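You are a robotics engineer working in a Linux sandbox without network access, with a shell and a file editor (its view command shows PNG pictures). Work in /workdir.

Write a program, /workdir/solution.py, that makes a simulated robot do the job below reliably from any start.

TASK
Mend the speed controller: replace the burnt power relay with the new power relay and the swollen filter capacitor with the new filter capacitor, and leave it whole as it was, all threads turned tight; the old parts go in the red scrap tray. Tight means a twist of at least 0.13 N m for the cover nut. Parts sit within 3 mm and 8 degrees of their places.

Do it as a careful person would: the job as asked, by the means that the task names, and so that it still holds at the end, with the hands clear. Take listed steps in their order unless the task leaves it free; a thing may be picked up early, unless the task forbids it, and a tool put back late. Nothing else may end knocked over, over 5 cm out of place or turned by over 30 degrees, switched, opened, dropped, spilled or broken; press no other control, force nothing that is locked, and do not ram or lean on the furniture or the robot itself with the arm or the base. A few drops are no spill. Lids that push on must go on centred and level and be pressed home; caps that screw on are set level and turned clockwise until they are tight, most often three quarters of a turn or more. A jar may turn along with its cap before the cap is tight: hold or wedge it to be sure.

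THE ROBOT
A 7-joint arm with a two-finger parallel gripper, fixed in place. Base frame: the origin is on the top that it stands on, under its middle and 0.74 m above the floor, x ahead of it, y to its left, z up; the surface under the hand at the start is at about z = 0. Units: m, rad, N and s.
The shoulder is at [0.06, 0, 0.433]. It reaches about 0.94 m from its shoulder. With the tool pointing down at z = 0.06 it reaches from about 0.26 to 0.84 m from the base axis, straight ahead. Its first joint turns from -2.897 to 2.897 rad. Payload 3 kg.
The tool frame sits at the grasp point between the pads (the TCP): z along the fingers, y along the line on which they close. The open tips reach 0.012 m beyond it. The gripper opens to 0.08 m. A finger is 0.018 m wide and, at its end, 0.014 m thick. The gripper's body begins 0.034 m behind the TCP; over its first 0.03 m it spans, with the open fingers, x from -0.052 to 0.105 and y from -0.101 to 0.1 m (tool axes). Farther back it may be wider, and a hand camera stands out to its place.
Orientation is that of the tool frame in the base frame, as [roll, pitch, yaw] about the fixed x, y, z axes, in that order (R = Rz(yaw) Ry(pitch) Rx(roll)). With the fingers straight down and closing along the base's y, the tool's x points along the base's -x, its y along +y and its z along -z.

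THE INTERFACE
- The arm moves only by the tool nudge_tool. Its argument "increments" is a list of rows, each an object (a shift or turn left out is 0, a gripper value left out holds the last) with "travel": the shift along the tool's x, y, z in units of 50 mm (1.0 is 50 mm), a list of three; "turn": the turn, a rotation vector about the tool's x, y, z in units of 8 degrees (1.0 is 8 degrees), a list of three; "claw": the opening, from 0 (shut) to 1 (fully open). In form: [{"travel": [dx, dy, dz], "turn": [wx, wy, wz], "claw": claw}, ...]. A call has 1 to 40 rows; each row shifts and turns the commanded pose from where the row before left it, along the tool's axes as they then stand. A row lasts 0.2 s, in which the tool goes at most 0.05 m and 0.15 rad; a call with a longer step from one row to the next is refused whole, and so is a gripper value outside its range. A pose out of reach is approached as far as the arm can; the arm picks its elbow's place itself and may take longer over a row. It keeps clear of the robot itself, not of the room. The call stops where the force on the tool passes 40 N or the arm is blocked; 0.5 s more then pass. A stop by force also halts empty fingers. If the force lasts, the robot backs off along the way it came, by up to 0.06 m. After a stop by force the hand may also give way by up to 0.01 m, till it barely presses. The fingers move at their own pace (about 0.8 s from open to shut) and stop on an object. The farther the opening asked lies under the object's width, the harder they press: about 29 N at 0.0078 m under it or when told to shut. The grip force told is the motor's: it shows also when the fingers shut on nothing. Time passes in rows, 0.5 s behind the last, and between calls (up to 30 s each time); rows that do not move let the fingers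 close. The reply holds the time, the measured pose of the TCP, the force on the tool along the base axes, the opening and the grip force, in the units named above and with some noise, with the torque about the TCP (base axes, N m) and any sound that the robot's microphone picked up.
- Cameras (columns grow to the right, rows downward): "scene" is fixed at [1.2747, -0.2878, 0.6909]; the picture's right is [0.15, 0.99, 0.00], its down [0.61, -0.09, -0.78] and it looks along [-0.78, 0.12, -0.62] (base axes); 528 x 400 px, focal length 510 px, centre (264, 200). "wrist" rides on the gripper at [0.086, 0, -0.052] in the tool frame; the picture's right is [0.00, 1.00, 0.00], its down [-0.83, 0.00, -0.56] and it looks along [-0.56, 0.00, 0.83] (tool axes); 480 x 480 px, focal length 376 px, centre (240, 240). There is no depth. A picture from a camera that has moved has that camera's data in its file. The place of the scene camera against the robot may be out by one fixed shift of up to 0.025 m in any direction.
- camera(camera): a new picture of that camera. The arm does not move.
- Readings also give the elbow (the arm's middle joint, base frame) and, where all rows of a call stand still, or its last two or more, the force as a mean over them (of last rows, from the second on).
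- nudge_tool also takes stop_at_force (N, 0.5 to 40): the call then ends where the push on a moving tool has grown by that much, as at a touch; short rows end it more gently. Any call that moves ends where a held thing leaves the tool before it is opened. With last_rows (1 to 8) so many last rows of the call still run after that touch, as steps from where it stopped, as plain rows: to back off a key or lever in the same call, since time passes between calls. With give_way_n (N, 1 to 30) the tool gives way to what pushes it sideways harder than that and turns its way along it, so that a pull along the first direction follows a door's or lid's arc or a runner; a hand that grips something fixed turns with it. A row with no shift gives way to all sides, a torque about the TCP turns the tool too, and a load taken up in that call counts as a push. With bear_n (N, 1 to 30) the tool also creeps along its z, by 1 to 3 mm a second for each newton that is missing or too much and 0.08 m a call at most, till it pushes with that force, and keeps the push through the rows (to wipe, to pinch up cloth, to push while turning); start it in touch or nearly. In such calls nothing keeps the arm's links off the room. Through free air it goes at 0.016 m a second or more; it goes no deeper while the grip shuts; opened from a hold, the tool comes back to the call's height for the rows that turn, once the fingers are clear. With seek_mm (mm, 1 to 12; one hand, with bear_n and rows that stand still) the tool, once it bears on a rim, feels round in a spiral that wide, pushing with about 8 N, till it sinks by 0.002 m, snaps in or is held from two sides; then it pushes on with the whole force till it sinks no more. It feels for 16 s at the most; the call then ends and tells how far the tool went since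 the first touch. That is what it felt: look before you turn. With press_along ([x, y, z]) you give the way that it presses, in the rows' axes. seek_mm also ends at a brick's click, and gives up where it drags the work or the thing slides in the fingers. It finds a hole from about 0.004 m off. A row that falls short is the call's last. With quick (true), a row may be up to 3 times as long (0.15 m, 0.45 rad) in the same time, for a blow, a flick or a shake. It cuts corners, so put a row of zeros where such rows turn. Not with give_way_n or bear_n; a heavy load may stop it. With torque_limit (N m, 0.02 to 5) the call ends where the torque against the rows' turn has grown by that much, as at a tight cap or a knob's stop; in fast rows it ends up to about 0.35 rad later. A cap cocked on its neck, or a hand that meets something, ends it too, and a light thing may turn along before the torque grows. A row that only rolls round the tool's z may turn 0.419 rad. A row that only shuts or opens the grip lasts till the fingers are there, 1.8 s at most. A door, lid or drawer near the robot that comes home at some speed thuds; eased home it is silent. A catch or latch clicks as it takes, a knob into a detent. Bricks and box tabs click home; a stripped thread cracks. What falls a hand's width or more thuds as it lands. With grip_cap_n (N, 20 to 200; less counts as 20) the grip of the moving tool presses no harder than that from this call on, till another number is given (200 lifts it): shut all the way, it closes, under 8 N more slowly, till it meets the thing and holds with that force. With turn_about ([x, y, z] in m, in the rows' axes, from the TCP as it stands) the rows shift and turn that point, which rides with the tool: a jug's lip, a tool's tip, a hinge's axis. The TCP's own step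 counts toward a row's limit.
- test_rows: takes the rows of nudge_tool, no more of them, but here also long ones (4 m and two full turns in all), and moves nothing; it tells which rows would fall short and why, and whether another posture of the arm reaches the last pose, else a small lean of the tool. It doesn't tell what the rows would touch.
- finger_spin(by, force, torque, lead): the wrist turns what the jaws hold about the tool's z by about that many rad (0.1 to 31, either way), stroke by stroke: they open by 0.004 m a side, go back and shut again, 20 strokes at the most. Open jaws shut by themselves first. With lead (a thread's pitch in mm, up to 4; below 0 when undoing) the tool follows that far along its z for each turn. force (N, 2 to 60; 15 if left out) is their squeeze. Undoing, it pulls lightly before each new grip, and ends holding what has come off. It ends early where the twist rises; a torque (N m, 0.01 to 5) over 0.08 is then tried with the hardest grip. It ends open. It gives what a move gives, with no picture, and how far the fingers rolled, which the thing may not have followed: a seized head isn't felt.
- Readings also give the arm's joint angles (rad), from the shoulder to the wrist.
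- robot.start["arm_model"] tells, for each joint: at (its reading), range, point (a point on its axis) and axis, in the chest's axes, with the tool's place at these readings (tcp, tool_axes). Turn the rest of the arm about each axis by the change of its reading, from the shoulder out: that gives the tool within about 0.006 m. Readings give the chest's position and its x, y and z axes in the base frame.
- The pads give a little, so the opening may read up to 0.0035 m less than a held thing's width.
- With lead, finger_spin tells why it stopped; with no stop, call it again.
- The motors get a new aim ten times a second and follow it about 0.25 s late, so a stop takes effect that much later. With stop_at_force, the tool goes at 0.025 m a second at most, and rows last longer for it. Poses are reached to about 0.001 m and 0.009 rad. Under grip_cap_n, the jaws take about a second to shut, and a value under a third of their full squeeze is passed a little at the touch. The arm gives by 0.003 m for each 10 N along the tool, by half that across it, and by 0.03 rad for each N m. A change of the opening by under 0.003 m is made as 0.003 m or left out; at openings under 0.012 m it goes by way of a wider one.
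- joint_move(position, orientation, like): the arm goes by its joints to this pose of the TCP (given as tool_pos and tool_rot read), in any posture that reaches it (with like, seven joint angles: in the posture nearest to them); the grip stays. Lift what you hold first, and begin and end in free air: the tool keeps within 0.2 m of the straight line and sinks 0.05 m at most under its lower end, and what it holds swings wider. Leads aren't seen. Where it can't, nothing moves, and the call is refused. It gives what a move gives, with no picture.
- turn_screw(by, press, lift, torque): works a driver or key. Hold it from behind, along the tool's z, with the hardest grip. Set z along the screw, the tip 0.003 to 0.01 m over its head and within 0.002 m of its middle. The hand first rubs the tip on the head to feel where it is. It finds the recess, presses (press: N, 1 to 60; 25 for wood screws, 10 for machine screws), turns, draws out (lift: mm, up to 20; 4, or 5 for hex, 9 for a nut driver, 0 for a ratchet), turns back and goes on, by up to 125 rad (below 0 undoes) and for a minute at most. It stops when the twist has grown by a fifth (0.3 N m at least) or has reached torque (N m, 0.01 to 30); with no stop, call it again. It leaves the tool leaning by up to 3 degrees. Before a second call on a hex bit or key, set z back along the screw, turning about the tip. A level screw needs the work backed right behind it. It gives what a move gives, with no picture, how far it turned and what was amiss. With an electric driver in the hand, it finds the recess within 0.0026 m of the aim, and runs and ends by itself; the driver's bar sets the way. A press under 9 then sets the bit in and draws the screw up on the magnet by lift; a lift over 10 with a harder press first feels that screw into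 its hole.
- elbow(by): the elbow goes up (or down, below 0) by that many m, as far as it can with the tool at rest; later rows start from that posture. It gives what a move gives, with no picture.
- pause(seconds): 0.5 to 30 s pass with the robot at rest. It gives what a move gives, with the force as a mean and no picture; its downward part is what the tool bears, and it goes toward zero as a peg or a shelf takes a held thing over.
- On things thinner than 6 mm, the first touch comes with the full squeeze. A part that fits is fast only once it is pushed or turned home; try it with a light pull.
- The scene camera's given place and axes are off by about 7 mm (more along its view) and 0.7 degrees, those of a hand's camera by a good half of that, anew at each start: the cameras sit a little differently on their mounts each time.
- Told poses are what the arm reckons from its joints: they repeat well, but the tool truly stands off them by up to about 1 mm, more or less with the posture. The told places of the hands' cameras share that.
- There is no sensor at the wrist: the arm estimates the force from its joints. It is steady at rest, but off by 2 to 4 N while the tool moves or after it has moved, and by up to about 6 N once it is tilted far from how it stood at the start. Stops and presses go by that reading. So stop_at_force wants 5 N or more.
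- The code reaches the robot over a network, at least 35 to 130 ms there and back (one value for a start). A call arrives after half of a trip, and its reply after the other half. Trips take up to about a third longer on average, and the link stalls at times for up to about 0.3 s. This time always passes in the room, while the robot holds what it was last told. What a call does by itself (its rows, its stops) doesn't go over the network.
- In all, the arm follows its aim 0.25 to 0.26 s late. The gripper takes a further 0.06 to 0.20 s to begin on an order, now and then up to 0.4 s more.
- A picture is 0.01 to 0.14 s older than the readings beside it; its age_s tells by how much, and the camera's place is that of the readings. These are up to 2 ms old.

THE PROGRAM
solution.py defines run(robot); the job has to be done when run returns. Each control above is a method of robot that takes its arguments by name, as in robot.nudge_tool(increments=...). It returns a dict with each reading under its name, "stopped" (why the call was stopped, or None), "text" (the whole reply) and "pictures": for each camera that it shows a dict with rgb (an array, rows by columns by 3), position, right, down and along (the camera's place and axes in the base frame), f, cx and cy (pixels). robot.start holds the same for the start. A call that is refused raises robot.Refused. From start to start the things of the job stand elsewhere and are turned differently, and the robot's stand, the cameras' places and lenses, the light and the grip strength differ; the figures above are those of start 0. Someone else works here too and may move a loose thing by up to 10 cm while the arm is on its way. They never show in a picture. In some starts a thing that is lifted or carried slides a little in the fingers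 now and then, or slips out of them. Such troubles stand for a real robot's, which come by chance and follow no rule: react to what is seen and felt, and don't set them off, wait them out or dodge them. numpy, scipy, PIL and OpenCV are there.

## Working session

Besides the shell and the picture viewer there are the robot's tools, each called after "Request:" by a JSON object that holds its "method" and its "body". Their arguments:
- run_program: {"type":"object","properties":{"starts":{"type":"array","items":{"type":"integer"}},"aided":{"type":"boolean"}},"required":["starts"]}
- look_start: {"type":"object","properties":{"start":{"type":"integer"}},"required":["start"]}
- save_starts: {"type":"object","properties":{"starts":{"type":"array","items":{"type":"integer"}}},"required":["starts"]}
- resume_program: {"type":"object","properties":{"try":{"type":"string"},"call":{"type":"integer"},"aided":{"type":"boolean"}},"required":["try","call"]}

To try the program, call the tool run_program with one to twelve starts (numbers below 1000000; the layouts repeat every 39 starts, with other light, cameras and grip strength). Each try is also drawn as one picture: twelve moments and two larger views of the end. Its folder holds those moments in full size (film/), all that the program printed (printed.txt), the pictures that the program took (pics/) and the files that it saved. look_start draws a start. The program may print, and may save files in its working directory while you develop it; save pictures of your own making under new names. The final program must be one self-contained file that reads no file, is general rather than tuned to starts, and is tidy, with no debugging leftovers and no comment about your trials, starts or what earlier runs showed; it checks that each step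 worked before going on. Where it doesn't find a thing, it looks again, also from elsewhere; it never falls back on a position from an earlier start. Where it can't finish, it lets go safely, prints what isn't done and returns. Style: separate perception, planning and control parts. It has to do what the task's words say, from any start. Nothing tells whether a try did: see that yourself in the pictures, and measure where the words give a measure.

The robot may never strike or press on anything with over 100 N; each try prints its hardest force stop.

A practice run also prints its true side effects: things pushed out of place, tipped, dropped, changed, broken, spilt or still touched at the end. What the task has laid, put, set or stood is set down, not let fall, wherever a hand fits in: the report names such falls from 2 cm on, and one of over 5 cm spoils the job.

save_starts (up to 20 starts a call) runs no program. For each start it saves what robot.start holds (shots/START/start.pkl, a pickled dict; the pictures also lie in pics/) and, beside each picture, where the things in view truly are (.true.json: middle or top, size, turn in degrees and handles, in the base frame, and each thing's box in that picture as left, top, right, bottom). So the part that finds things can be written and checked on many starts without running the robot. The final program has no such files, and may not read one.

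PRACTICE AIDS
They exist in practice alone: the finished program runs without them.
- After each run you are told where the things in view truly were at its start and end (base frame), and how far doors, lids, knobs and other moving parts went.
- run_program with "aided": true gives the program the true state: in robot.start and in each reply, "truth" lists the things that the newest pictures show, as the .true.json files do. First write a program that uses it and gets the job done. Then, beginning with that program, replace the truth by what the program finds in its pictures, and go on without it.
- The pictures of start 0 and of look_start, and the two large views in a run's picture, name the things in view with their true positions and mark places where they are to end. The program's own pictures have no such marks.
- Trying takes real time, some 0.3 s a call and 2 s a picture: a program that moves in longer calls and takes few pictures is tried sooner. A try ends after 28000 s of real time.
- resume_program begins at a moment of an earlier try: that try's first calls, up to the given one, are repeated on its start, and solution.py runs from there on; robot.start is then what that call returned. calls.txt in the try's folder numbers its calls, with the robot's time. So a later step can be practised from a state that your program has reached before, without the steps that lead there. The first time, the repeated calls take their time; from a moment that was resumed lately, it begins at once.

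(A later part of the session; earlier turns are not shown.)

View /workdir/tmp/m2.png

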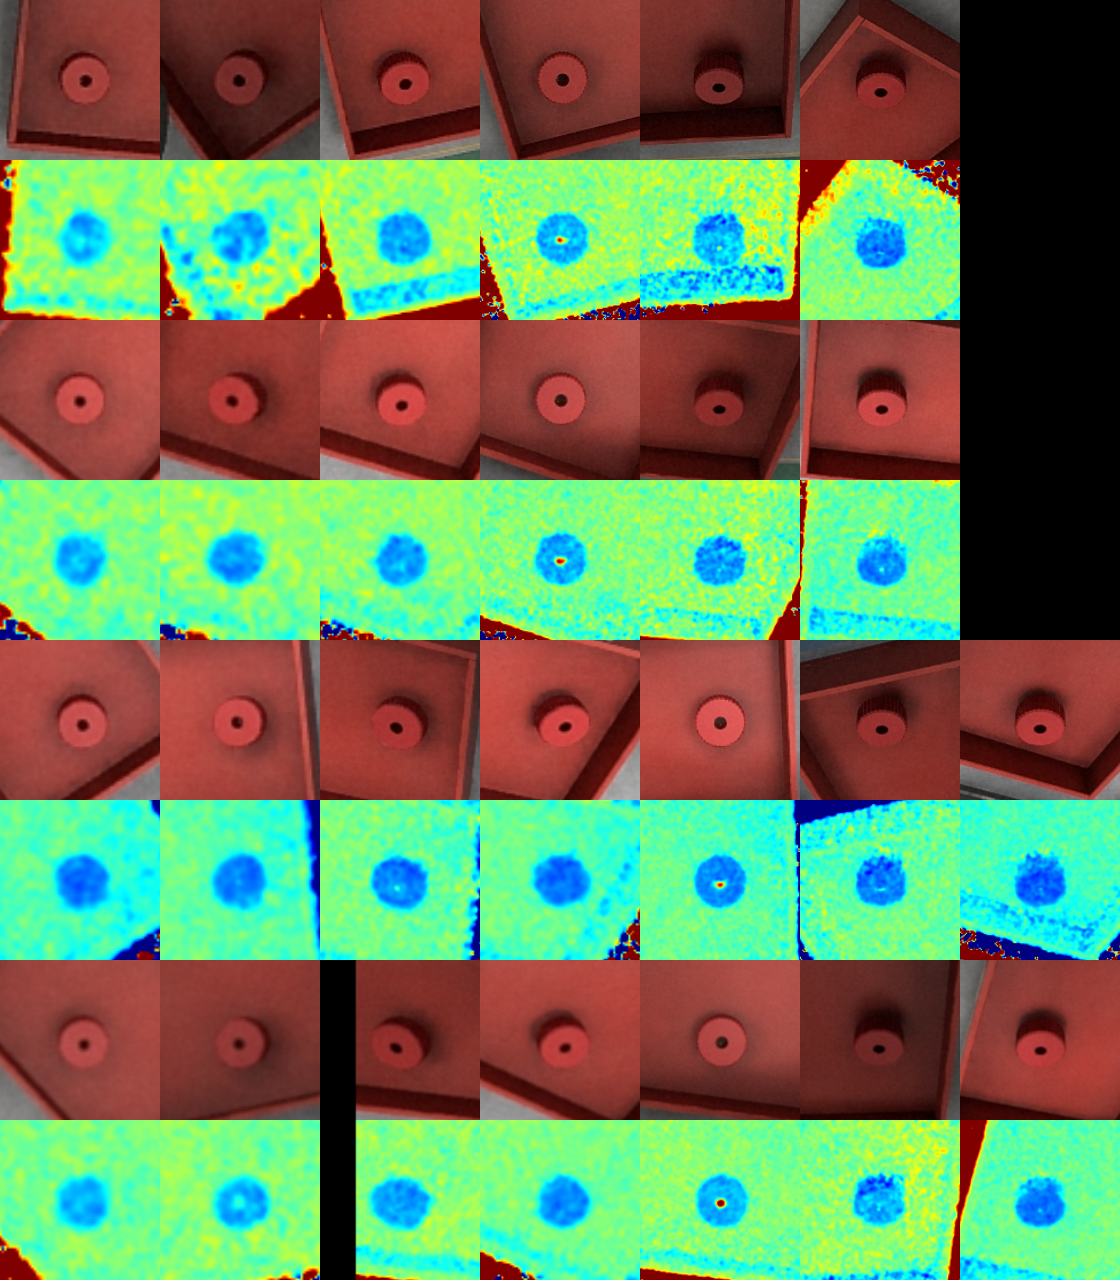

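```bash
cd /workdir && ls src dev && wc -l src/* && cat dev/mk.sh && cat src/00_head.py src/10_things.py
```

```text
dev:
__pycache__
boardsheet.py
collect.py
data.py
drawsim.py
e.py
e1.py
e10.py
e11.py
e12.py
e13.py
e14.py
e15.py
e2.py
e3.py
e4.py
e5.py
e6.py
e7.py
e8.py
e9.py
ed.py
endsheet.py
exp1.py
hand.py
ins.py
ins2.py
ins3.py
lg.sh
lib.py
list.py
mk.sh
mont.py
movesim.py
nutyaw.py
overview.py
plansim.py
reach.py
rect.py
sb.sh
slides.py
sol.py
sol_old.py
t1.py
t10.py
t11.py
t12.py
t13.py
t14.py
t15.py
t16.py
t17.py
t18.py
t19.py
t2.py
t20.py
t21.py
t3.py
t30.py
t31.py
t32.py
t33.py
t34.py
t35.py
t36.py
t4.py
t40.py
t41.py
t42.py
t43.py
t44.py
t45.py
t46.py
t47.py
t5.py
t50.py
t51.py
t6.py
t7.py
t8.py
t9.py
trace.py

src:
00_head.py
10_things.py
20_see.py
22_find.py
30_kin.py
32_plan.py
34_grasp.py
40_arm.py
42_scout.py
44_skills.py
50_job.py
   125 src/00_head.py
   329 src/10_things.py
   349 src/20_see.py
   166 src/22_find.py
   123 src/30_kin.py
   169 src/32_plan.py
   340 src/34_grasp.py
   162 src/40_arm.py
   186 src/42_scout.py
   339 src/44_skills.py
   117 src/50_job.py
  2405 total
#!/bin/bash
# mk.sh [tail]: build dev/sol.py (pure) and solution.py (pure + tail)
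cd /workdir; cat src/[0-9]*.py > dev/sol.py; cat dev/sol.py $1 > solution.py; python3 -m pyflakes dev/sol.py 2>/dev/null | head
"""Mend the speed controller: open it, swap the relay and the capacitor, close it again.

The file has five parts: geometry, the models of the things, perception, planning and control,
followed by the job itself. Poses are 4 x 4 matrices in the base frame unless said otherwise.
The bench frame lies on the table under the middle of the controller, with x along the
controller towards the scrap tray's end of the jig and y towards the leaflet.
"""
import itertools

import cv2
import numpy as np
from scipy.optimize import least_squares
from scipy.spatial.transform import Rotation


class Setback(Exception):
    """A step did not work out; it may be tried again."""


# ------------------------------------------------------------------------------------------------
# Geometry
# ------------------------------------------------------------------------------------------------

X, Y, Z = np.eye(3)
DEG = np.pi / 180


def frame(position=(0, 0, 0), rotation=np.eye(3)):
    pose = np.eye(4)
    pose[:3, :3], pose[:3, 3] = rotation, position
    return pose


def turn(vector):
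    """The rotation matrix of a rotation vector."""
    return Rotation.from_rotvec(vector).as_matrix()


def turn_vector(rotation):
    return Rotation.from_matrix(rotation).as_rotvec()


def level(position, yaw=0.0):
    """An upright pose."""
    return frame(position, turn(yaw * Z))


def yaw_of(pose):
    return np.arctan2(pose[1, 0], pose[0, 0])


def inverse(pose):
    return frame(-pose[:3, :3].T @ pose[:3, 3], pose[:3, :3].T)


def carry(pose, points):
    return np.asarray(points, float) @ pose[:3, :3].T + pose[:3, 3]


def shifted(pose, offset):
    return frame(pose[:3, 3] + offset, pose[:3, :3])


def nudged(pose, step):
    """The pose shifted by step[:3] and turned about its own origin by step[3:]."""
    return frame(pose[:3, 3] + step[:3], turn(step[3:]) @ pose[:3, :3])


def gap(pose, other):
    """The distance and the angle between two poses."""
    return (np.linalg.norm(pose[:3, 3] - other[:3, 3]),
            np.linalg.norm(turn_vector(pose[:3, :3].T @ other[:3, :3])))


def unit(vector):
    return vector / np.linalg.norm(vector, axis=-1, keepdims=True)


def least_turn(start, end):
    """The smallest rotation that takes one unit vector to another."""
    axis = np.cross(start, end)
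    sine = np.linalg.norm(axis)
    return turn(axis / max(sine, 1e-12) * np.arctan2(sine, start @ end))


def hand_axes(heading, tilt=0.0):
    """Tool axes with the fingers down. The camera looks along the heading; a tilt lifts it."""
    return turn(heading * Z) @ np.diag([-1.0, 1.0, -1.0]) @ turn(tilt * Y)


class Block:
    """A box in space, given by its corners in the axes of a pose."""

    def __init__(self, pose, low, high, colour=None):
        low, high = np.array(low, float), np.array(high, float)
        self.pose = pose @ frame((low + high) / 2)
        self.half = (high - low) / 2
        self.colour = colour
        self.top = self.pose[2, 3] + np.abs(self.pose[2, :3]) @ self.half

    def distance(self, points):
        """How far the points lie outside of the box (below 0 inside)."""
        beyond = np.abs((points - self.pose[:3, 3]) @ self.pose[:3, :3]) - self.half
        outside = np.sqrt((np.maximum(beyond, 0) ** 2).sum(axis=-1))
        return outside + np.minimum(beyond.max(axis=-1), 0)

    def edge_points(self):
        corners = np.array(list(itertools.product((-1, 1), repeat=3))) * self.half
        ends = [(a, b) for a, b in itertools.combinations(corners, 2) if (a != b).sum() == 1]
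        return carry(self.pose, np.vstack([np.linspace(a, b, 8) for a, b in ends]))

    def may_hide(self, eye, point):
        """False if one face of the box has both the eye and the point on its outer side."""
        eye, point = carry(inverse(self.pose), [eye, point])
        return not ((np.minimum(eye, point) > self.half) | (np.maximum(eye, point) < -self.half)).any()

    def hides(self, eye, points):
        """Whether the box stands between the eye and each point."""
        start = (eye - self.pose[:3, 3]) @ self.pose[:3, :3]
        way = (points - eye) @ self.pose[:3, :3] + 1e-12
        near, far = (-self.half - start) / way, (self.half - start) / way
        enter, leave = np.minimum(near, far).max(axis=-1), np.maximum(near, far).min(axis=-1)
        return (enter < leave) & (enter < 1) & (leave > 0)


# ------------------------------------------------------------------------------------------------
# The things
# ------------------------------------------------------------------------------------------------

def circle(radius, corners=24):
    angles = np.arange(corners) * 2 * np.pi / corners
    return radius * np.c_[np.cos(angles), np.sin(angles)]


def oblong(half_x, half_y, bevel=0.0005):
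    x, y = half_x - bevel, half_y - bevel
    return np.array([(half_x, -y), (half_x, y), (x, half_y), (-x, half_y),
                     (-half_x, y), (-half_x, -y), (-x, -half_y), (x, -half_y)])


class Solid:
    """A nearly convex body made of a stack of outlines.

    The colours are those of its bottom, of each band between two outlines and of its top.
    "vague" stands for faces whose colour depends too much on the light to be of use.
    """

    def __init__(self, layers, colours, middle=(0, 0)):
        count = len(layers[0][1])
        self.corners = np.vstack([np.c_[outline + middle, np.full(count, z)] for z, outline in layers])
        ring = np.arange(count)
        self.faces, face_colours = [ring[::-1]], [colours[0]]
        for band in range(len(layers) - 1):
            for a, b in zip(ring, np.roll(ring, -1)):
                self.faces.append(np.array([a, b, b + count, a + count]) + band * count)
                face_colours.append(colours[band + 1])
        self.faces.append(ring + (len(layers) - 1) * count)
        self.colours = np.array(face_colours + [colours[-1]])
        self.middles = np.array([self.corners[face].mean(axis=0) for face in self.faces])
        self.normals = unit(np.array([np.cross(self.corners[face], self.corners[np.roll(face, -1)]).sum(axis=0)
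                                      for face in self.faces]))
        owner = {(a, b): index for index, face in enumerate(self.faces)
                 for a, b in zip(face, np.roll(face, -1))}
        self.edges = np.array(list(owner))
        self.own_face = np.array(list(owner.values()))
        self.other_face = np.array([owner[b, a] for a, b in owner])

    def facing(self, eye):
        """How squarely each face is turned to an eye in the body's own axes; below 0 it is hidden."""
        return (unit(eye - self.middles) * self.normals).sum(axis=1)

    def border(self, eye, colour):
        """The ends of the edges round what shows in that colour, anticlockwise as seen."""
        showing = self.facing(eye) > 0
        seen = showing & (self.colours == colour)
        beyond = ~seen & ~(showing & (self.colours == "vague"))
        return self.corners[self.edges[seen[self.own_face] & beyond[self.other_face]]]


def prism(outline, low, high, colour, middle=(0, 0), sides=None):
    """A mark: an upright prism and its colour."""
    return Solid([(low, outline), (high, outline)], [colour, sides or colour, colour], middle), colour


class Kind:
    """The size and the looks of a thing, about its own middle and with its own z up.

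    Its marks are the coloured patches whose borders are measured, each a solid and a colour;
    the first is its body. A mark without a colour only hides what lies behind it.
    """

    def __init__(self, half, marks, is_round=False):
        self.half, self.marks, self.is_round = np.array(half), marks, is_round
        self.colour = marks[0][1]

    def extent(self, pose, way=Z):
        """How far the thing reaches from its middle along a direction."""
        share = np.abs(way @ pose[:3, :3])
        if self.is_round:
            return self.half[0] * np.hypot(share[0], share[1]) + self.half[2] * share[2]
        return self.half @ share

    def up(self, pose):
        """The direction, in its own axes, that points up when it settles flat from that pose."""
        way = pose[2, :3]
        if self.is_round and abs(way[2]) < 0.7:
            return unit(way * [1, 1, 0])
        index = 2 if self.is_round else np.argmax(np.abs(way))
        return np.sign(way[index]) * np.eye(3)[index]

    def resting(self, pose, floor):
        """The nearest pose in which it lies flat on a floor of that height."""
        flat = frame(pose[:3, 3], least_turn(pose[:3, :3] @ self.up(pose), Z) @ pose[:3, :3])
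        flat[2, 3] = floor + self.extent(flat)
        return flat

    def rests(self):
        """The ways in which it may lie on a level top, at every twelfth of a turn that matters."""
        on_end = [np.eye(3), turn(np.pi * X)]
        on_side = [turn(np.pi / 2 * X)] + ([] if self.is_round else [turn(np.pi / 2 * Y)])
        ways = itertools.chain(itertools.product(on_end, range(1 if self.is_round else 6)),
                               itertools.product(on_side, range(12)))
        return [turn(30 * DEG * step * Z) @ way for way, step in ways]


def relay_kind():
    outer, inner = oblong(0.014, 0.01, 0.0011), oblong(0.0129, 0.0089, 1e-5)
    layers = [(-0.014, outer), (-0.007, outer), (-0.00699, inner), (-0.0058, outer), (0.0129, outer), (0.014, inner)]
    return Kind((0.014, 0.01, 0.014), [(Solid(layers, ["dull", "black", "black"] + ["orange"] * 4), "orange")])


def capacitor_kind(top_colour):
    layers = [(-0.015, circle(0.0103)), (-0.0143, circle(0.011)), (0.0143, circle(0.011)),
              (0.015, circle(0.0103)), (0.01502, circle(0.0092))]
    return Kind((0.011, 0.011, 0.015), [(Solid(layers, ["blue"] * 5 + [top_colour]), "blue")], is_round=True)


def nut_disc(x=0.0, z=0.0):
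    layers = [(-0.0035, 0.0103), (-0.003, 0.0109), (0.0059, 0.0109), (0.0065, 0.0103), (0.00651, 0.0025)]
    return Solid([(z + height, circle(radius)) for height, radius in layers], ["red"] * 5 + ["bore"], (x, 0))


# Heights are above the table; places are in the bench frame.
JIG_LOW, JIG_HIGH = (-0.3, -0.13, 0.0), (0.3, 0.11, 0.008)
JIG_TOP = JIG_HIGH[2]
BOARD_TOP, SOCKET_TOP = 0.032, 0.038
COVER_SEAT, COVER_HALF_HEIGHT = 0.048, 0.028
FAN_HALF, FAN_HEIGHT = 0.02, 0.015
STUD_X, STUD_TOP = 0.064, 0.083
NUT_SEAT, NUT_ON_TIP = 0.0825, 0.088
THREAD_PITCH = 0.0008
TRAY_WALL = 0.004
RELAY_PLACE, CAPACITOR_PLACE = (-0.024, -0.02), (0.026, -0.02)
LEAFLET_WIDTH, LEAFLET_LENGTH, LEAFLET_LEAN = 0.42, 0.297, 26.6 * DEG

RELAY = relay_kind()
CAPACITOR = capacitor_kind("silver")
SWOLLEN_CAPACITOR = capacitor_kind("brown")
NUT = Kind((0.011, 0.011, 0.0065), [(nut_disc(), "red"), (prism(circle(0.007), -0.0065, -0.0035, "brass")[0], None)],
           is_round=True)
TRAY = Kind((0.063, 0.048, 0.011), [prism(oblong(0.063, 0.048), -0.011, 0.011, "red")])
SHELL_MARKS = [
    prism(oblong(0.08, 0.052, 0.002), -COVER_HALF_HEIGHT, COVER_HALF_HEIGHT, "slate", sides="vague"),
    prism(oblong(FAN_HALF, FAN_HALF, 0.002), COVER_HALF_HEIGHT, COVER_HALF_HEIGHT + 0.0125, "not slate",
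          sides="vague")]
COVER = Kind((0.08, 0.052, COVER_HALF_HEIGHT), SHELL_MARKS + [
    prism(circle(0.0035), COVER_HALF_HEIGHT - 0.0001, COVER_HALF_HEIGHT, "not slate", (x, 0))
    for x in (STUD_X, -STUD_X)])
CLOSED_COVER = Kind(COVER.half, SHELL_MARKS + [
    (nut_disc(x, NUT_SEAT - COVER_SEAT), "red") for x in (STUD_X, -STUD_X)])

# The fixtures have their origin on the board's top, or at the stud's tip.
BOARD = Kind((0.072, 0.044, 0), [prism(oblong(0.072, 0.044, 0.002), -0.0001, 0, "green")])
RELAY_SOCKET = Kind((0.016, 0.012, 0), [prism(oblong(0.016, 0.012), 0, SOCKET_TOP - BOARD_TOP, "not green")])
CAPACITOR_SOCKET = Kind((0.0135, 0.0135, 0), [prism(circle(0.0135), 0, SOCKET_TOP - BOARD_TOP, "not green")],
                        is_round=True)
STUD = Kind((0.0025, 0.0025, 0), [(Solid(
    [(-0.007, circle(0.0025)), (-0.004, circle(0.0025)), (-0.0007, circle(0.0025)), (0, circle(0.0018))],
    ["vague", "vague"] + ["not slate"] * 3), "not slate")], is_round=True)


class Thing:
    """One thing on the bench: its pose (None while it is lost), or how it lies in the hand."""

    def __init__(self, name, kind, fitted=False):
        self.name, self.kind, self.fitted = name, kind, fitted
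        self.pose = self.in_hand = None
        self.last_axes = np.eye(3)
        self.has_fallen = False

    def lose(self):
        self.last_axes, self.pose, self.in_hand, self.fitted = self.pose[:3, :3], None, None, False

    def find(self, pose):
        """Note a new sighting. The cover looks the same from both ends, so it counts as turned least."""
        if pose is not None:
            before = self.last_axes if self.pose is None else self.pose[:3, :3]
            reverse = self.kind is COVER and pose[:3, 0] @ before[:, 0] < 0
            self.pose = pose @ level((0, 0, 0), np.pi * reverse)

    @property
    def place(self):
        return self.pose[:3, 3]

    @property
    def upright(self):
        return self.pose[2, 2] > 0.9

    def blocks(self):
        pose, half, colour = self.pose, self.kind.half, self.kind.colour
        x, y, z = half
        if self.kind is COVER:
            return [Block(pose, -half, half, colour),
                    Block(pose, (-FAN_HALF, -FAN_HALF, z), (FAN_HALF, FAN_HALF, z + FAN_HEIGHT))]
        if self.kind is TRAY:
            walls = [Block(side, low, half, colour) for side in (pose, pose @ level((0, 0, 0), np.pi))
                     for low in ((x - TRAY_WALL, -y, -z), (-x, y - TRAY_WALL, -z))]
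            return walls + [Block(pose, -half, (x, y, TRAY_WALL - z), colour)]
        return [Block(pose, -half, half, colour)]


class World:
    """What is known of the bench."""

    def __init__(self):
        self.bench = None
        self.leaflet = None
        self.chart, self.bare_table = None, None
        self.felt = []  # blocks round places where the hand has met something since the last survey
        self.cover = Thing("cover", COVER, fitted=True)
        self.nuts = [Thing(name, NUT, fitted=True) for name in ("first nut", "second nut")]
        self.old_relay = Thing("burnt relay", RELAY, fitted=True)
        self.old_capacitor = Thing("swollen capacitor", SWOLLEN_CAPACITOR, fitted=True)
        self.new_relay = Thing("new relay", RELAY)
        self.new_capacitor = Thing("new capacitor", CAPACITOR)
        self.tray = Thing("scrap tray", TRAY)
        self.things = [self.cover, self.tray, *self.nuts, self.new_relay, self.new_capacitor,
                       self.old_relay, self.old_capacitor]
        self.old_one = {self.new_relay: self.old_relay, self.new_capacitor: self.old_capacitor}

    def set_bench(self, bench):
        """Place the controller, and with it all that is fitted to it."""
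        for thing in self.things:
            if thing.fitted and thing.pose is not None:
                thing.pose = bench @ inverse(self.bench) @ thing.pose
        self.bench = bench

    def assume_closed(self, bench):
        """Place the controller as it is before the repair."""
        self.bench = bench
        self.cover.pose = bench @ frame((0, 0, COVER_SEAT))
        for nut, x in zip(self.nuts, (STUD_X, -STUD_X)):
            nut.pose = bench @ frame((x, 0, NUT_SEAT))
        for part, place in ((self.old_relay, RELAY_PLACE), (self.old_capacitor, CAPACITOR_PLACE)):
            part.pose = bench @ frame((*place, BOARD_TOP + part.kind.half[2]))

    def ground(self):
        """The table and the jig."""
        table = Block(np.eye(4), (-2, -2, -1), (2, 2, 0))
        return [table] if self.bench is None else [table, Block(self.bench, JIG_LOW, JIG_HIGH)]

    def ground_height(self, points):
        local = carry(inverse(self.bench), points)[..., :2]
        return JIG_TOP * ((local > JIG_LOW[:2]) & (local < JIG_HIGH[:2])).all(axis=-1)

    def floor_under(self, point, thing):
        """The height of what the thing would lie on at that place."""
        def over(pose, half):
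            return pose is not None and (np.abs(carry(inverse(pose), point)) < half)[:2].all()

        if thing.kind not in (COVER, TRAY):
            if self.cover.in_hand is None and over(self.cover.pose, COVER.half):
                return self.cover.pose[2, 3] + COVER_HALF_HEIGHT
            if over(self.tray.pose, TRAY.half):
                return self.tray.pose[2, 3] - TRAY.half[2] + TRAY_WALL
            if over(self.bench, BOARD.half):
                return BOARD_TOP
        return float(self.ground_height(point))

    def floors_near(self, point, thing):
        """The heights on which the thing may lie at about that place; by the jig's edge there are two."""
        floor = self.floor_under(point, thing)
        around = self.ground_height(point + np.c_[circle(0.012, 4), np.zeros(4)])
        return sorted({floor, *around}) if floor <= JIG_TOP else [floor]

    def floor_of(self, pose, thing):
        """Of those heights, the one that is nearest to the thing's underside at that pose."""
        underside = pose[2, 3] - thing.kind.extent(pose)
        return min(self.floors_near(pose[:3, 3], thing), key=lambda floor: abs(floor - underside))

    def may_be_covered(self, thing):
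        """Whether the loose cover may have come to lie over a thing."""
        cover = self.cover
        if thing is cover or cover not in self.loose():
            return False
        return cover.pose is None or cover.blocks()[0].distance(thing.place + 0.01 * Z) < 0.012

    def on_controller(self, thing):
        return (np.abs(carry(inverse(self.bench), thing.place)) < COVER.half + 0.012)[:2].all()

    def on_stud(self, nut):
        x, y, z = carry(inverse(self.bench), nut.place)
        return nut.upright and np.hypot(abs(x) - STUD_X, y) < 0.005 and z > NUT_SEAT - 0.004

    def free_stud(self):
        """The tip of a stud that has no nut on it."""
        tips = [self.bench @ frame((x, 0, STUD_TOP)) for x in (STUD_X, -STUD_X)]
        return next(tip for tip in tips if not any(nut.fitted and gap(nut.pose, tip)[0] < 0.02 for nut in self.nuts))

    def in_tray(self, pose):
        if pose is None or self.tray.pose is None:
            return False
        return (np.abs(carry(inverse(self.tray.pose), pose[:3, 3])) < TRAY.half + [-0.01, -0.01, 0.005]).all()

    def controller(self):
        """The controller without its cover, its nuts and the parts that plug in."""
        pieces = [((-0.083, -0.055, 0), (0.083, 0.055, 0.02)), ((-0.078, -0.05, 0), (0.078, 0.05, BOARD_TOP)),
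                  ((-0.053, 0.019, 0), (0.003, 0.041, 0.058)), ((0.017, 0.015, 0), (0.043, 0.041, 0.056), "orange")]
        for (x, y), half, top in ((RELAY_PLACE, RELAY_SOCKET.half, SOCKET_TOP), ((STUD_X, 0), (0.005, 0.005), STUD_TOP),
                                  (CAPACITOR_PLACE, CAPACITOR_SOCKET.half, SOCKET_TOP),
                                  ((-STUD_X, 0), (0.005, 0.005), STUD_TOP)):
            pieces.append(((x - half[0], y - half[1], 0), (x + half[0], y + half[1], top)))
        return [Block(self.bench, *piece) for piece in pieces]

    def surroundings(self):
        """The robot's own stand with its blue top, the leaflet and the clutter at the back of the bench."""
        blocks = [Block(np.eye(4), (-0.21, -0.13, 0), (0.16, 0.26, 0.1)),
                  Block(np.eye(4), (-0.12, -0.08, 0), (0.14, 0.08, 0.42)),
                  Block(np.eye(4), (-0.19, 0.15, 0), (-0.08, 0.26, 0.9))]
        if self.bench is None:
            return blocks + [Block(np.eye(4), (0.2, -1, 0), (1.2, 1, 0.27))]
        blocks += [Block(self.bench, (-0.5, 0.19, 0), (0.48, 0.5, 0.06)),
                   Block(self.bench, (0.49, -0.3, -0.01), (0.58, 0.36, -0.002), "blue")]
        if self.leaflet is None:
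            unsure = self.bench @ frame((0, 0.09, 0), turn(-LEAFLET_LEAN * X))
            return blocks + [Block(unsure, (-0.33, 0, 0), (0.33, 0.2, LEAFLET_LENGTH), "any")]
        side = LEAFLET_WIDTH / 2 + 0.04
        return blocks + [Block(self.leaflet, (-side, -0.004, 0), (side, 0.15, LEAFLET_LENGTH + 0.005), "any")]

    def obstacles(self, but=()):
        """All that stands on the ground, but for these things and what is in the hand."""
        blocks = self.surroundings() + self.felt + ([] if self.bench is None else self.controller())
        for thing in self.things:
            if thing.pose is not None and thing.in_hand is None and thing not in but:
                blocks += thing.blocks()
        return blocks

    def loose(self):
        return [thing for thing in self.things if not thing.fitted and thing.in_hand is None]

    def held(self):
        return next((thing for thing in self.things if thing.in_hand is not None), None)
```

```bash
cd /workdir && cat src/20_see.py
```

```text
# ------------------------------------------------------------------------------------------------
# Perception
# ------------------------------------------------------------------------------------------------

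def ramp(value, start, end):
    return np.clip((value - start) / (end - start), 0, 1)


def sample(image, pixels):
    """The image between its pixels, at a table of places."""
    pixels = pixels.astype(np.float32)
    return cv2.remap(image, pixels[..., 0], pixels[..., 1], cv2.INTER_LINEAR, borderValue=0)


def colour_cast(pictures):
    """The tint of a camera and the light, judged by the things that are nearly grey."""
    pixels = np.vstack([picture["rgb"][::4, ::4].reshape(-1, 3) for picture in pictures]).astype(float)
    pixels = pixels[(pixels.max(axis=1) < 250) & (pixels.mean(axis=1) > np.percentile(pixels.mean(axis=1), 60))]
    cast = np.ones(3)
    for limit in (0.2, 0.12, 0.08):
        grey = pixels[1 - (pixels / cast).min(axis=1) / (pixels / cast).max(axis=1) < limit]
        if len(grey) > 50:
            cast = np.median(grey / grey.mean(axis=1, keepdims=True), axis=0)
    return cast


class View:
    """One picture and the place of its camera."""

    def __init__(self, picture, cast, correction=np.eye(4)):
        self.told = frame(picture["position"], turn(turn_vector(
            np.c_[picture["right"], picture["down"], picture["along"]])))
        self.pose = self.told @ correction
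        self.focal = picture["f"]
        self.centre = np.array([picture["cx"], picture["cy"]]) - 0.5
        self.rgb = (picture["rgb"] / cast).astype(np.float32)
        self.blind, self.on_cover = np.zeros((2, *self.rgb.shape[:2]), np.uint8)
        self.tints = {}

    @property
    def eye(self):
        return self.pose[:3, 3]

    def project(self, points):
        local = (np.asarray(points) - self.eye) @ self.pose[:3, :3]
        return np.clip(self.centre + self.focal * local[..., :2] / np.maximum(local[..., 2:], 1e-4), -5e3, 5e3)

    def scale(self, point):
        """Pixels to a metre at a point."""
        return self.focal / max(0.03, (point - self.eye) @ self.pose[:3, 2])

    def shade(self, mask, points):
        """Fill in what a convex body with these points covers."""
        points = points[(points - self.eye) @ self.pose[:3, 2] > 0.01]
        if len(points) > 2:
            cv2.fillConvexPoly(mask, cv2.convexHull(np.int32(self.project(points).round())), 1)

    def tint(self, colour):
        """How much each pixel has of a colour, from 0 to 1."""
        if colour not in self.tints:
            self.tints[colour] = np.float32(self._tint(colour))
        return self.tints[colour]

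    def _tint(self, colour):
        if colour.startswith("not "):
            return 1 - self.tint(colour[4:])
        smooth = cv2.GaussianBlur(self.rgb, (0, 0), 0.7)
        red, green, blue = smooth.transpose(2, 0, 1)
        top = smooth.max(axis=2) + 6
        strength = (top - 6 - smooth.min(axis=2)) / top
        warmth = (green - blue) / np.maximum(red - blue, 1)
        if colour == "red":
            return ramp((red - np.maximum(green, blue)) / top, 0.16, 0.32) * ramp(warmth, 0.3, 0.2)
        if colour == "orange":
            return ramp((red - blue) / top, 0.27, 0.42) * ramp(warmth, 0.15, 0.23) * ramp(warmth, 0.78, 0.68)
        if colour == "brass":
            return np.maximum(ramp((red - blue) / top, 0.2, 0.3) * ramp(warmth, 0.3, 0.45), ramp(green, 225, 245))
        if colour == "blue":
            off_hue = np.maximum(1.2 * (green - red), 0.15 * (red - green))
            # Where it mirrors the green table, a capacitor's glossy side has much the colour of the cover.
            mirroring = ramp(cv2.blur(self.tint("green"), (61, 61)), 0.05, 0.15) * (1 - self.on_cover)
            return np.maximum(ramp((blue - green - off_hue) / top, 0.04, 0.14), mirroring * self.tint("slate"))
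        if colour == "slate":
            return (ramp((blue - red) / top, 0.07, 0.15) * ramp((blue - green) / top, -0.02, 0.02)
                    * ramp(blue - red, 4, 9))
        if colour == "green":
            return ramp((green - np.maximum(red, blue)) / top, 0.04, 0.12)
        around = cv2.dilate(cv2.blur(top, (7, 7)), np.ones((41, 41), np.uint8))
        return ramp(top / around, 0.5, 0.36) * np.maximum(ramp(strength, 0.4, 0.28), ramp(warmth, 0.2, 0.12))

    def clear(self, blocks, colour=None, point=None):
        """Where the picture can tell about a thing of that colour at that point: 1, else 0.

        Left out are the fingers, things of the same colour and things that stand in front.
        """
        mask = self.blind.copy()
        for block in blocks:
            alike = block.colour is not None and block.colour in (colour, "any")
            if alike or (point is not None and block.may_hide(self.eye, point) and block.distance(point) > 0):
                self.shade(mask, block.edge_points())
        mask[[0, -1]] = mask[:, [0, -1]] = 1
        return 1 - np.float32(cv2.dilate(mask, np.ones((5, 5), np.uint8)))


def trace(view, clear, solid, colour, pose, reach):
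    """Find the border of a coloured patch in a picture, within reach (in pixels) of the model.

    Gives points of the model, the outward direction of the border there, where it was found,
    and the number of places that were tried.
    """
    ends = solid.border(carry(inverse(pose), view.eye), colour)
    along = np.diff(view.project(carry(pose, ends)), axis=1)[:, 0]
    lengths = np.linalg.norm(along, axis=1) + 1e-9
    total = lengths.sum()
    if total < 6:
        return np.zeros((0, 3)), np.zeros((0, 2)), np.zeros((0, 2)), 0
    places = np.arange(1, total, max(2.0, total / 160))
    edge = np.searchsorted(np.cumsum(lengths), places)
    share = ((np.cumsum(lengths)[edge] - places) / lengths[edge])[:, None]
    points = ends[edge, 0] * share + ends[edge, 1] * (1 - share)
    outward = along[edge, ::-1] * [-1, 1] / lengths[edge, None]
    expected = view.project(carry(pose, points))

    offsets = np.arange(-np.ceil(reach) - 2, np.ceil(reach) + 2.1, 0.5)
    line = expected[:, None] + offsets[:, None] * outward[:, None]
    sums = np.cumsum(sample(view.tint(colour), line), axis=1)
    drop = (sums[:, 4:-4] - sums[:, :-8] - sums[:, 8:] + sums[:, 4:-4]) / 4
    best = np.argmax(drop - 0.35 * np.abs(offsets[4:-4] + 0.25) / reach, axis=1)
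    found = expected + (offsets[4:-4][best, None] + 0.25) * outward
    tried = sample(clear, expected[None])[0] > 0.99
    good = tried & (drop[np.arange(len(best)), best] > 0.35) & (sample(clear, found[None])[0] > 0.99)

    across = sample(view.rgb, found[:, None] + np.arange(-2, 2.1, 0.5)[:, None] * outward[:, None])
    contrast = across[:, 0] - across[:, -1]
    inner = ((across - across[:, -1:]) * contrast[:, None]).sum(axis=2) / ((contrast ** 2).sum(axis=1)[:, None] + 1)
    found += np.clip(0.5 * np.clip(inner, 0, 1).sum(axis=1) - 2.25, -1, 1)[:, None] * outward
    return points[good], outward[good], found[good], tried.sum()


# How far a fit may shift (m) and turn (rad) a thing along and about x, y and z.
ON_THE_LEVEL = np.array([0.02, 0.02, 1e-5, 1e-4, 1e-4, 0.4])
NEARLY_LEVEL = np.array([0.02, 0.02, 0.01, 0.005, 0.005, 0.4])
ANY_WAY = np.array([0.02, 0.02, 0.003, 0.1, 0.1, 0.4])
TUMBLED = np.array([0.03, 0.03, 0.03, 0.5, 0.5, 0.5])
UPRIGHT = np.array([0.005, 0.005, 0.003, 1e-4, 1e-4, 0.05])
IN_THE_JAWS = np.array([0.003, 0.0004, 0.002, 0.01, 0.03, 0.01])


class Study:
    """Measures one kind of thing near a point in some views."""

    def __init__(self, views, kind, point, blocks=()):
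        self.kind = kind
        self.sights = [(view, view.clear(blocks, kind.colour, point)) for view in views]

    def traces(self, pose, reach):
        """For each view and mark, the view and what `trace` gives; the reach is in metres."""
        return [(view, *trace(view, clear, solid, colour, pose, np.clip(reach * view.scale(pose[:3, 3]), 2, 40)))
                for view, clear in self.sights for solid, colour in self.kind.marks]

    def fit(self, start, freedom, reaches=(0.006, 0.003, 0.0015, 0.0008)):
        """The pose near the start at which the model's borders lie on those in the pictures."""
        change = np.zeros(6)
        if self.kind.is_round:
            freedom = np.r_[freedom[:3], np.where(np.abs(start[:3, 2]) > 0.9, 1e-4, freedom[3:])]
        for reach in reaches:
            traces = [each for each in self.traces(nudged(start, change), reach) if len(each[1])]
            for _ in range(3):
                pose = nudged(start, change)
                normal, right = np.diag(freedom ** -2.0), -change / freedom ** 2
                for view, points, outward, found, _ in traces:
                    placed = carry(pose, points)
                    local = (placed - view.eye) @ view.pose[:3, :3]
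                    miss = ((found - view.project(placed)) * outward).sum(axis=1)
                    slope = np.c_[outward, -(outward * local[:, :2]).sum(axis=1) / local[:, 2]]
                    slope = view.focal * slope / local[:, 2:] @ view.pose[:3, :3].T
                    slope = np.c_[slope, np.cross(placed - pose[:3, 3], slope)]
                    usual = max(0.7, 0.4 * reach * view.scale(pose[:3, 3]))
                    weighted = slope.T * 0.25 / (1 + (miss / usual) ** 2)
                    normal, right = normal + weighted @ slope, right + weighted @ miss
                change = change + np.linalg.solve(normal, right)
        return nudged(start, change)

    def matched(self, pose):
        """The share of the model's visible borders that the pictures show where it has them."""
        traces = self.traces(pose, 0.001)
        close = sum((np.abs(((found - view.project(carry(pose, points))) * outward).sum(axis=1)) < 1.5).sum()
                    for view, points, outward, found, _ in traces)
        return close / max(20, sum(each[-1] for each in traces))

    def likeness(self, pose):
        """How well the thing, drawn at that pose, matches the pictures: about 1 at best.

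        Also gives the largest share of it that shows in one of those where its colour faces the camera.
        """
        common, either, accents, whole, showing = 0.0, 1e-9, 0.0, 1e-9, 0.0
        for view, clear in self.sights:
            margin = 0.004 * view.scale(pose[:3, 3])
            outline = view.project(carry(pose, np.vstack([solid.corners for solid, _ in self.kind.marks])))
            low = np.maximum(outline.min(axis=0) - margin, 0).astype(int)
            high = np.minimum(outline.max(axis=0) + margin, clear.shape[::-1]).astype(int)
            if (high - low < 4).any():
                continue
            window = slice(low[1], high[1]), slice(low[0], high[0])
            drawn = self._draw(view, pose, low, high)
            weight = clear[window] * (1 - drawn.get("vague", 0))
            weight *= cv2.distanceTransform(np.uint8(sum(drawn.values()) == 0), cv2.DIST_L2, 3) < margin
            body, tint = drawn.get(self.kind.colour, 0), view.tint(self.kind.colour)[window]
            common += (np.minimum(body, tint) * weight).sum()
            either += (np.maximum(body, tint) * weight).sum()
            for accent in drawn.keys() & {"black", "brass"}:
                accents += (drawn[accent] * (2 * view.tint(accent)[window] - 1) * weight).sum()
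            whole += (sum(drawn.values()) * weight).sum()
            area = cv2.contourArea(cv2.convexHull(np.float32(outline)))
            if np.sum(body) > 0.08 * area:
                showing = max(showing, (sum(drawn.values()) * clear[window]).sum() / (area + 1))
        return common / either * (1 + 0.7 * accents / whole), showing

    def _draw(self, view, pose, low, high):
        """For each colour, the pixels of a window where the thing shows in it; grazed faces are vague."""
        canvas, names = np.zeros((high - low)[::-1], np.uint8), [self.kind.colour]
        eye = carry(inverse(pose), view.eye)
        for solid, _ in sorted(self.kind.marks, key=lambda mark: mark[0].corners[:, 2].mean() * eye[2]):
            pixels = np.int32((view.project(carry(pose, solid.corners)) - low) * 16)
            facing, far_first = solid.facing(eye), np.argsort(-np.linalg.norm(solid.middles - eye, axis=1))
            for face in far_first[facing[far_first] > 0]:
                name = solid.colours[face] if facing[face] > 0.35 else "vague"
                if name not in names:
                    names.append(name)
                cv2.fillConvexPoly(canvas, pixels[solid.faces[face]], names.index(name) + 1, shift=4)
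        return {name: np.float32(canvas == index + 1) for index, name in enumerate(names)}


class Chart:
    """A level grid on which pictures are laid out as if seen from straight above."""

    def __init__(self, pose, x_range, y_range, step):
        self.pose, self.step = pose, step
        self.x, self.y = np.meshgrid(np.arange(*x_range, step), np.arange(*y_range, step))
        self.points = carry(pose, np.dstack([self.x, self.y, np.zeros_like(self.x)]))

    def lay_out(self, views, colour, height, blocks=()):
        """The colour's share at that height in each view, and where each view tells it."""
        pixels = [view.project(self.points + height * Z) for view in views]
        told = np.array([sample(view.clear(blocks, colour), each) for view, each in zip(views, pixels)])
        return np.array([sample(view.tint(colour), each) for view, each in zip(views, pixels)]) * told, told

    def read(self, layer, points):
        """The values of a layer at a table of points in the base frame."""
        local = carry(inverse(self.pose), points)[..., :2]
        return sample(layer, (local - (self.x[0, 0], self.y[0, 0])) / self.step)

    def search(self, views, pattern, height, radius, yaws=(0.0,), blocks=(), count=3):
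        """The level poses where a pattern matches best, with their scores, best first.

        The pattern gives, for arrays of x and y, a list of (colour, weight, region).
        """
        span = np.arange(-int(radius / self.step), int(radius / self.step) + 1) * self.step
        x, y = np.meshgrid(span, span)
        layers, scores = {}, []
        for yaw in yaws:
            score = 0
            for colour, weight, region in pattern(x * np.cos(yaw) + y * np.sin(yaw), y * np.cos(yaw) - x * np.sin(yaw)):
                if colour not in layers:
                    shares, told = self.lay_out(views, colour, height, blocks)
                    layers[colour] = shares.sum(axis=0) / np.maximum(told.sum(axis=0), 1)
                score = score + weight * cv2.filter2D(layers[colour], -1, np.float32(region / region.sum()))
            scores.append(score)
        best, which = np.max(scores, axis=0), np.argmax(scores, axis=0)
        peaks = []
        for _ in range(count):
            cell = np.unravel_index(np.argmax(best), best.shape)
            peaks.append((best[cell], level(self.points[cell] + height * Z, yaw_of(self.pose) + yaws[which[cell]])))
            best[np.hypot(self.x - self.x[cell], self.y - self.y[cell]) < 0.8 * radius] = -9
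        return peaks


def within(x, y, half_x, half_y):
    return (np.abs(x) < half_x) & (np.abs(y) < half_y)


def cover_pattern(x, y):
    top, fan = within(x, y, 0.078, 0.05), within(x, y, 0.016, 0.016)
    return [("slate", 1.0, top & ~within(x, y, 0.026, 0.026)), ("slate", -0.5, fan),
            ("slate", -0.7, within(x, y, 0.1, 0.072) & ~within(x, y, 0.085, 0.057))]


def closed_pattern(x, y):
    nuts = [np.hypot(x - at, y) < 0.01 for at in (STUD_X, -STUD_X)]
    top = within(x, y, 0.078, 0.05) & ~within(x, y, 0.026, 0.026) & (np.hypot(np.abs(x) - STUD_X, y) > 0.02)
    return [("slate", 0.5, top), ("red", -1.0, top), ("slate", -0.2, within(x, y, 0.016, 0.016)),
            ("red", 0.3, nuts[0]), ("red", 0.3, nuts[1])]


def tray_pattern(x, y):
    inside = within(x, y, 0.063, 0.048)
    return [("red", 1.0, inside), ("red", -1.0, within(x, y, 0.08, 0.065) & ~inside)]


def spot_pattern(kind):
    def pattern(x, y):
        radius = np.hypot(x, y)
        colours = (kind.colour, "brass") if kind is NUT else (kind.colour,)
        return [(colour, 1.0, radius < 0.012) for colour in colours] + [
            (colour, -1.0, (radius > 0.021) & (radius < 0.028)) for colour in colours]
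    return pattern


HALF_TURN = np.arange(0, 180, 6) * DEG


def find_controller(views):
    """Likely poses of the bench frame, best first; its x points towards the robot's side."""
    chart = Chart(np.eye(4), (-0.3, 1.1), (-1.0, 1.0), 0.005)
    benches = []
    for score, pose in chart.search(views, closed_pattern, 0.082, 0.1, HALF_TURN):
        if score > 0.75:
            away = pose[:2, 0] @ pose[:2, 3] > 0
            benches.append(level((*pose[:2, 3], 0), yaw_of(pose) + away * np.pi))
    return benches


def calibrate(views, bench):
    """The error of the hand camera's mount and the bench frame, from views of the closed cover."""
    def unpack(values):
        return nudged(np.eye(4), values[:6]), nudged(cover, np.r_[values[6:8], 0, 0, 0, values[8]])

    def misses(values):
        correction, pose = unpack(values)
        for view in views:
            view.pose = view.told @ correction
        return np.concatenate([((found - view.project(carry(pose, points))) * outward).sum(axis=1)
                               for view, points, outward, found, _ in traces] + [2 * values / spread])

    cover = bench @ frame((0, 0, COVER_SEAT))
    spread = np.array([0.006, 0.006, 0.01] + [0.01] * 3 + [0.05, 0.05, 0.5])
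    traces, values = [], np.zeros(9)
    for view in views:
        study = Study([view], CLOSED_COVER, cover[:3, 3])
        pose = study.fit(cover, NEARLY_LEVEL, (0.016, 0.012, 0.008, 0.005, 0.003, 0.0015))
        traces += study.traces(pose, 0.0015)
    for _ in range(3):
        values = least_squares(misses, values, loss="soft_l1", f_scale=0.5, x_scale=spread).x
        misses(values)
        traces = Study(views, CLOSED_COVER, cover[:3, 3]).traces(unpack(values)[1], 0.0012)
    correction, pose = unpack(values)
    return correction, level((*pose[:2, 3], 0), yaw_of(pose)), Study(views, CLOSED_COVER, cover[:3, 3]).matched(pose)
```

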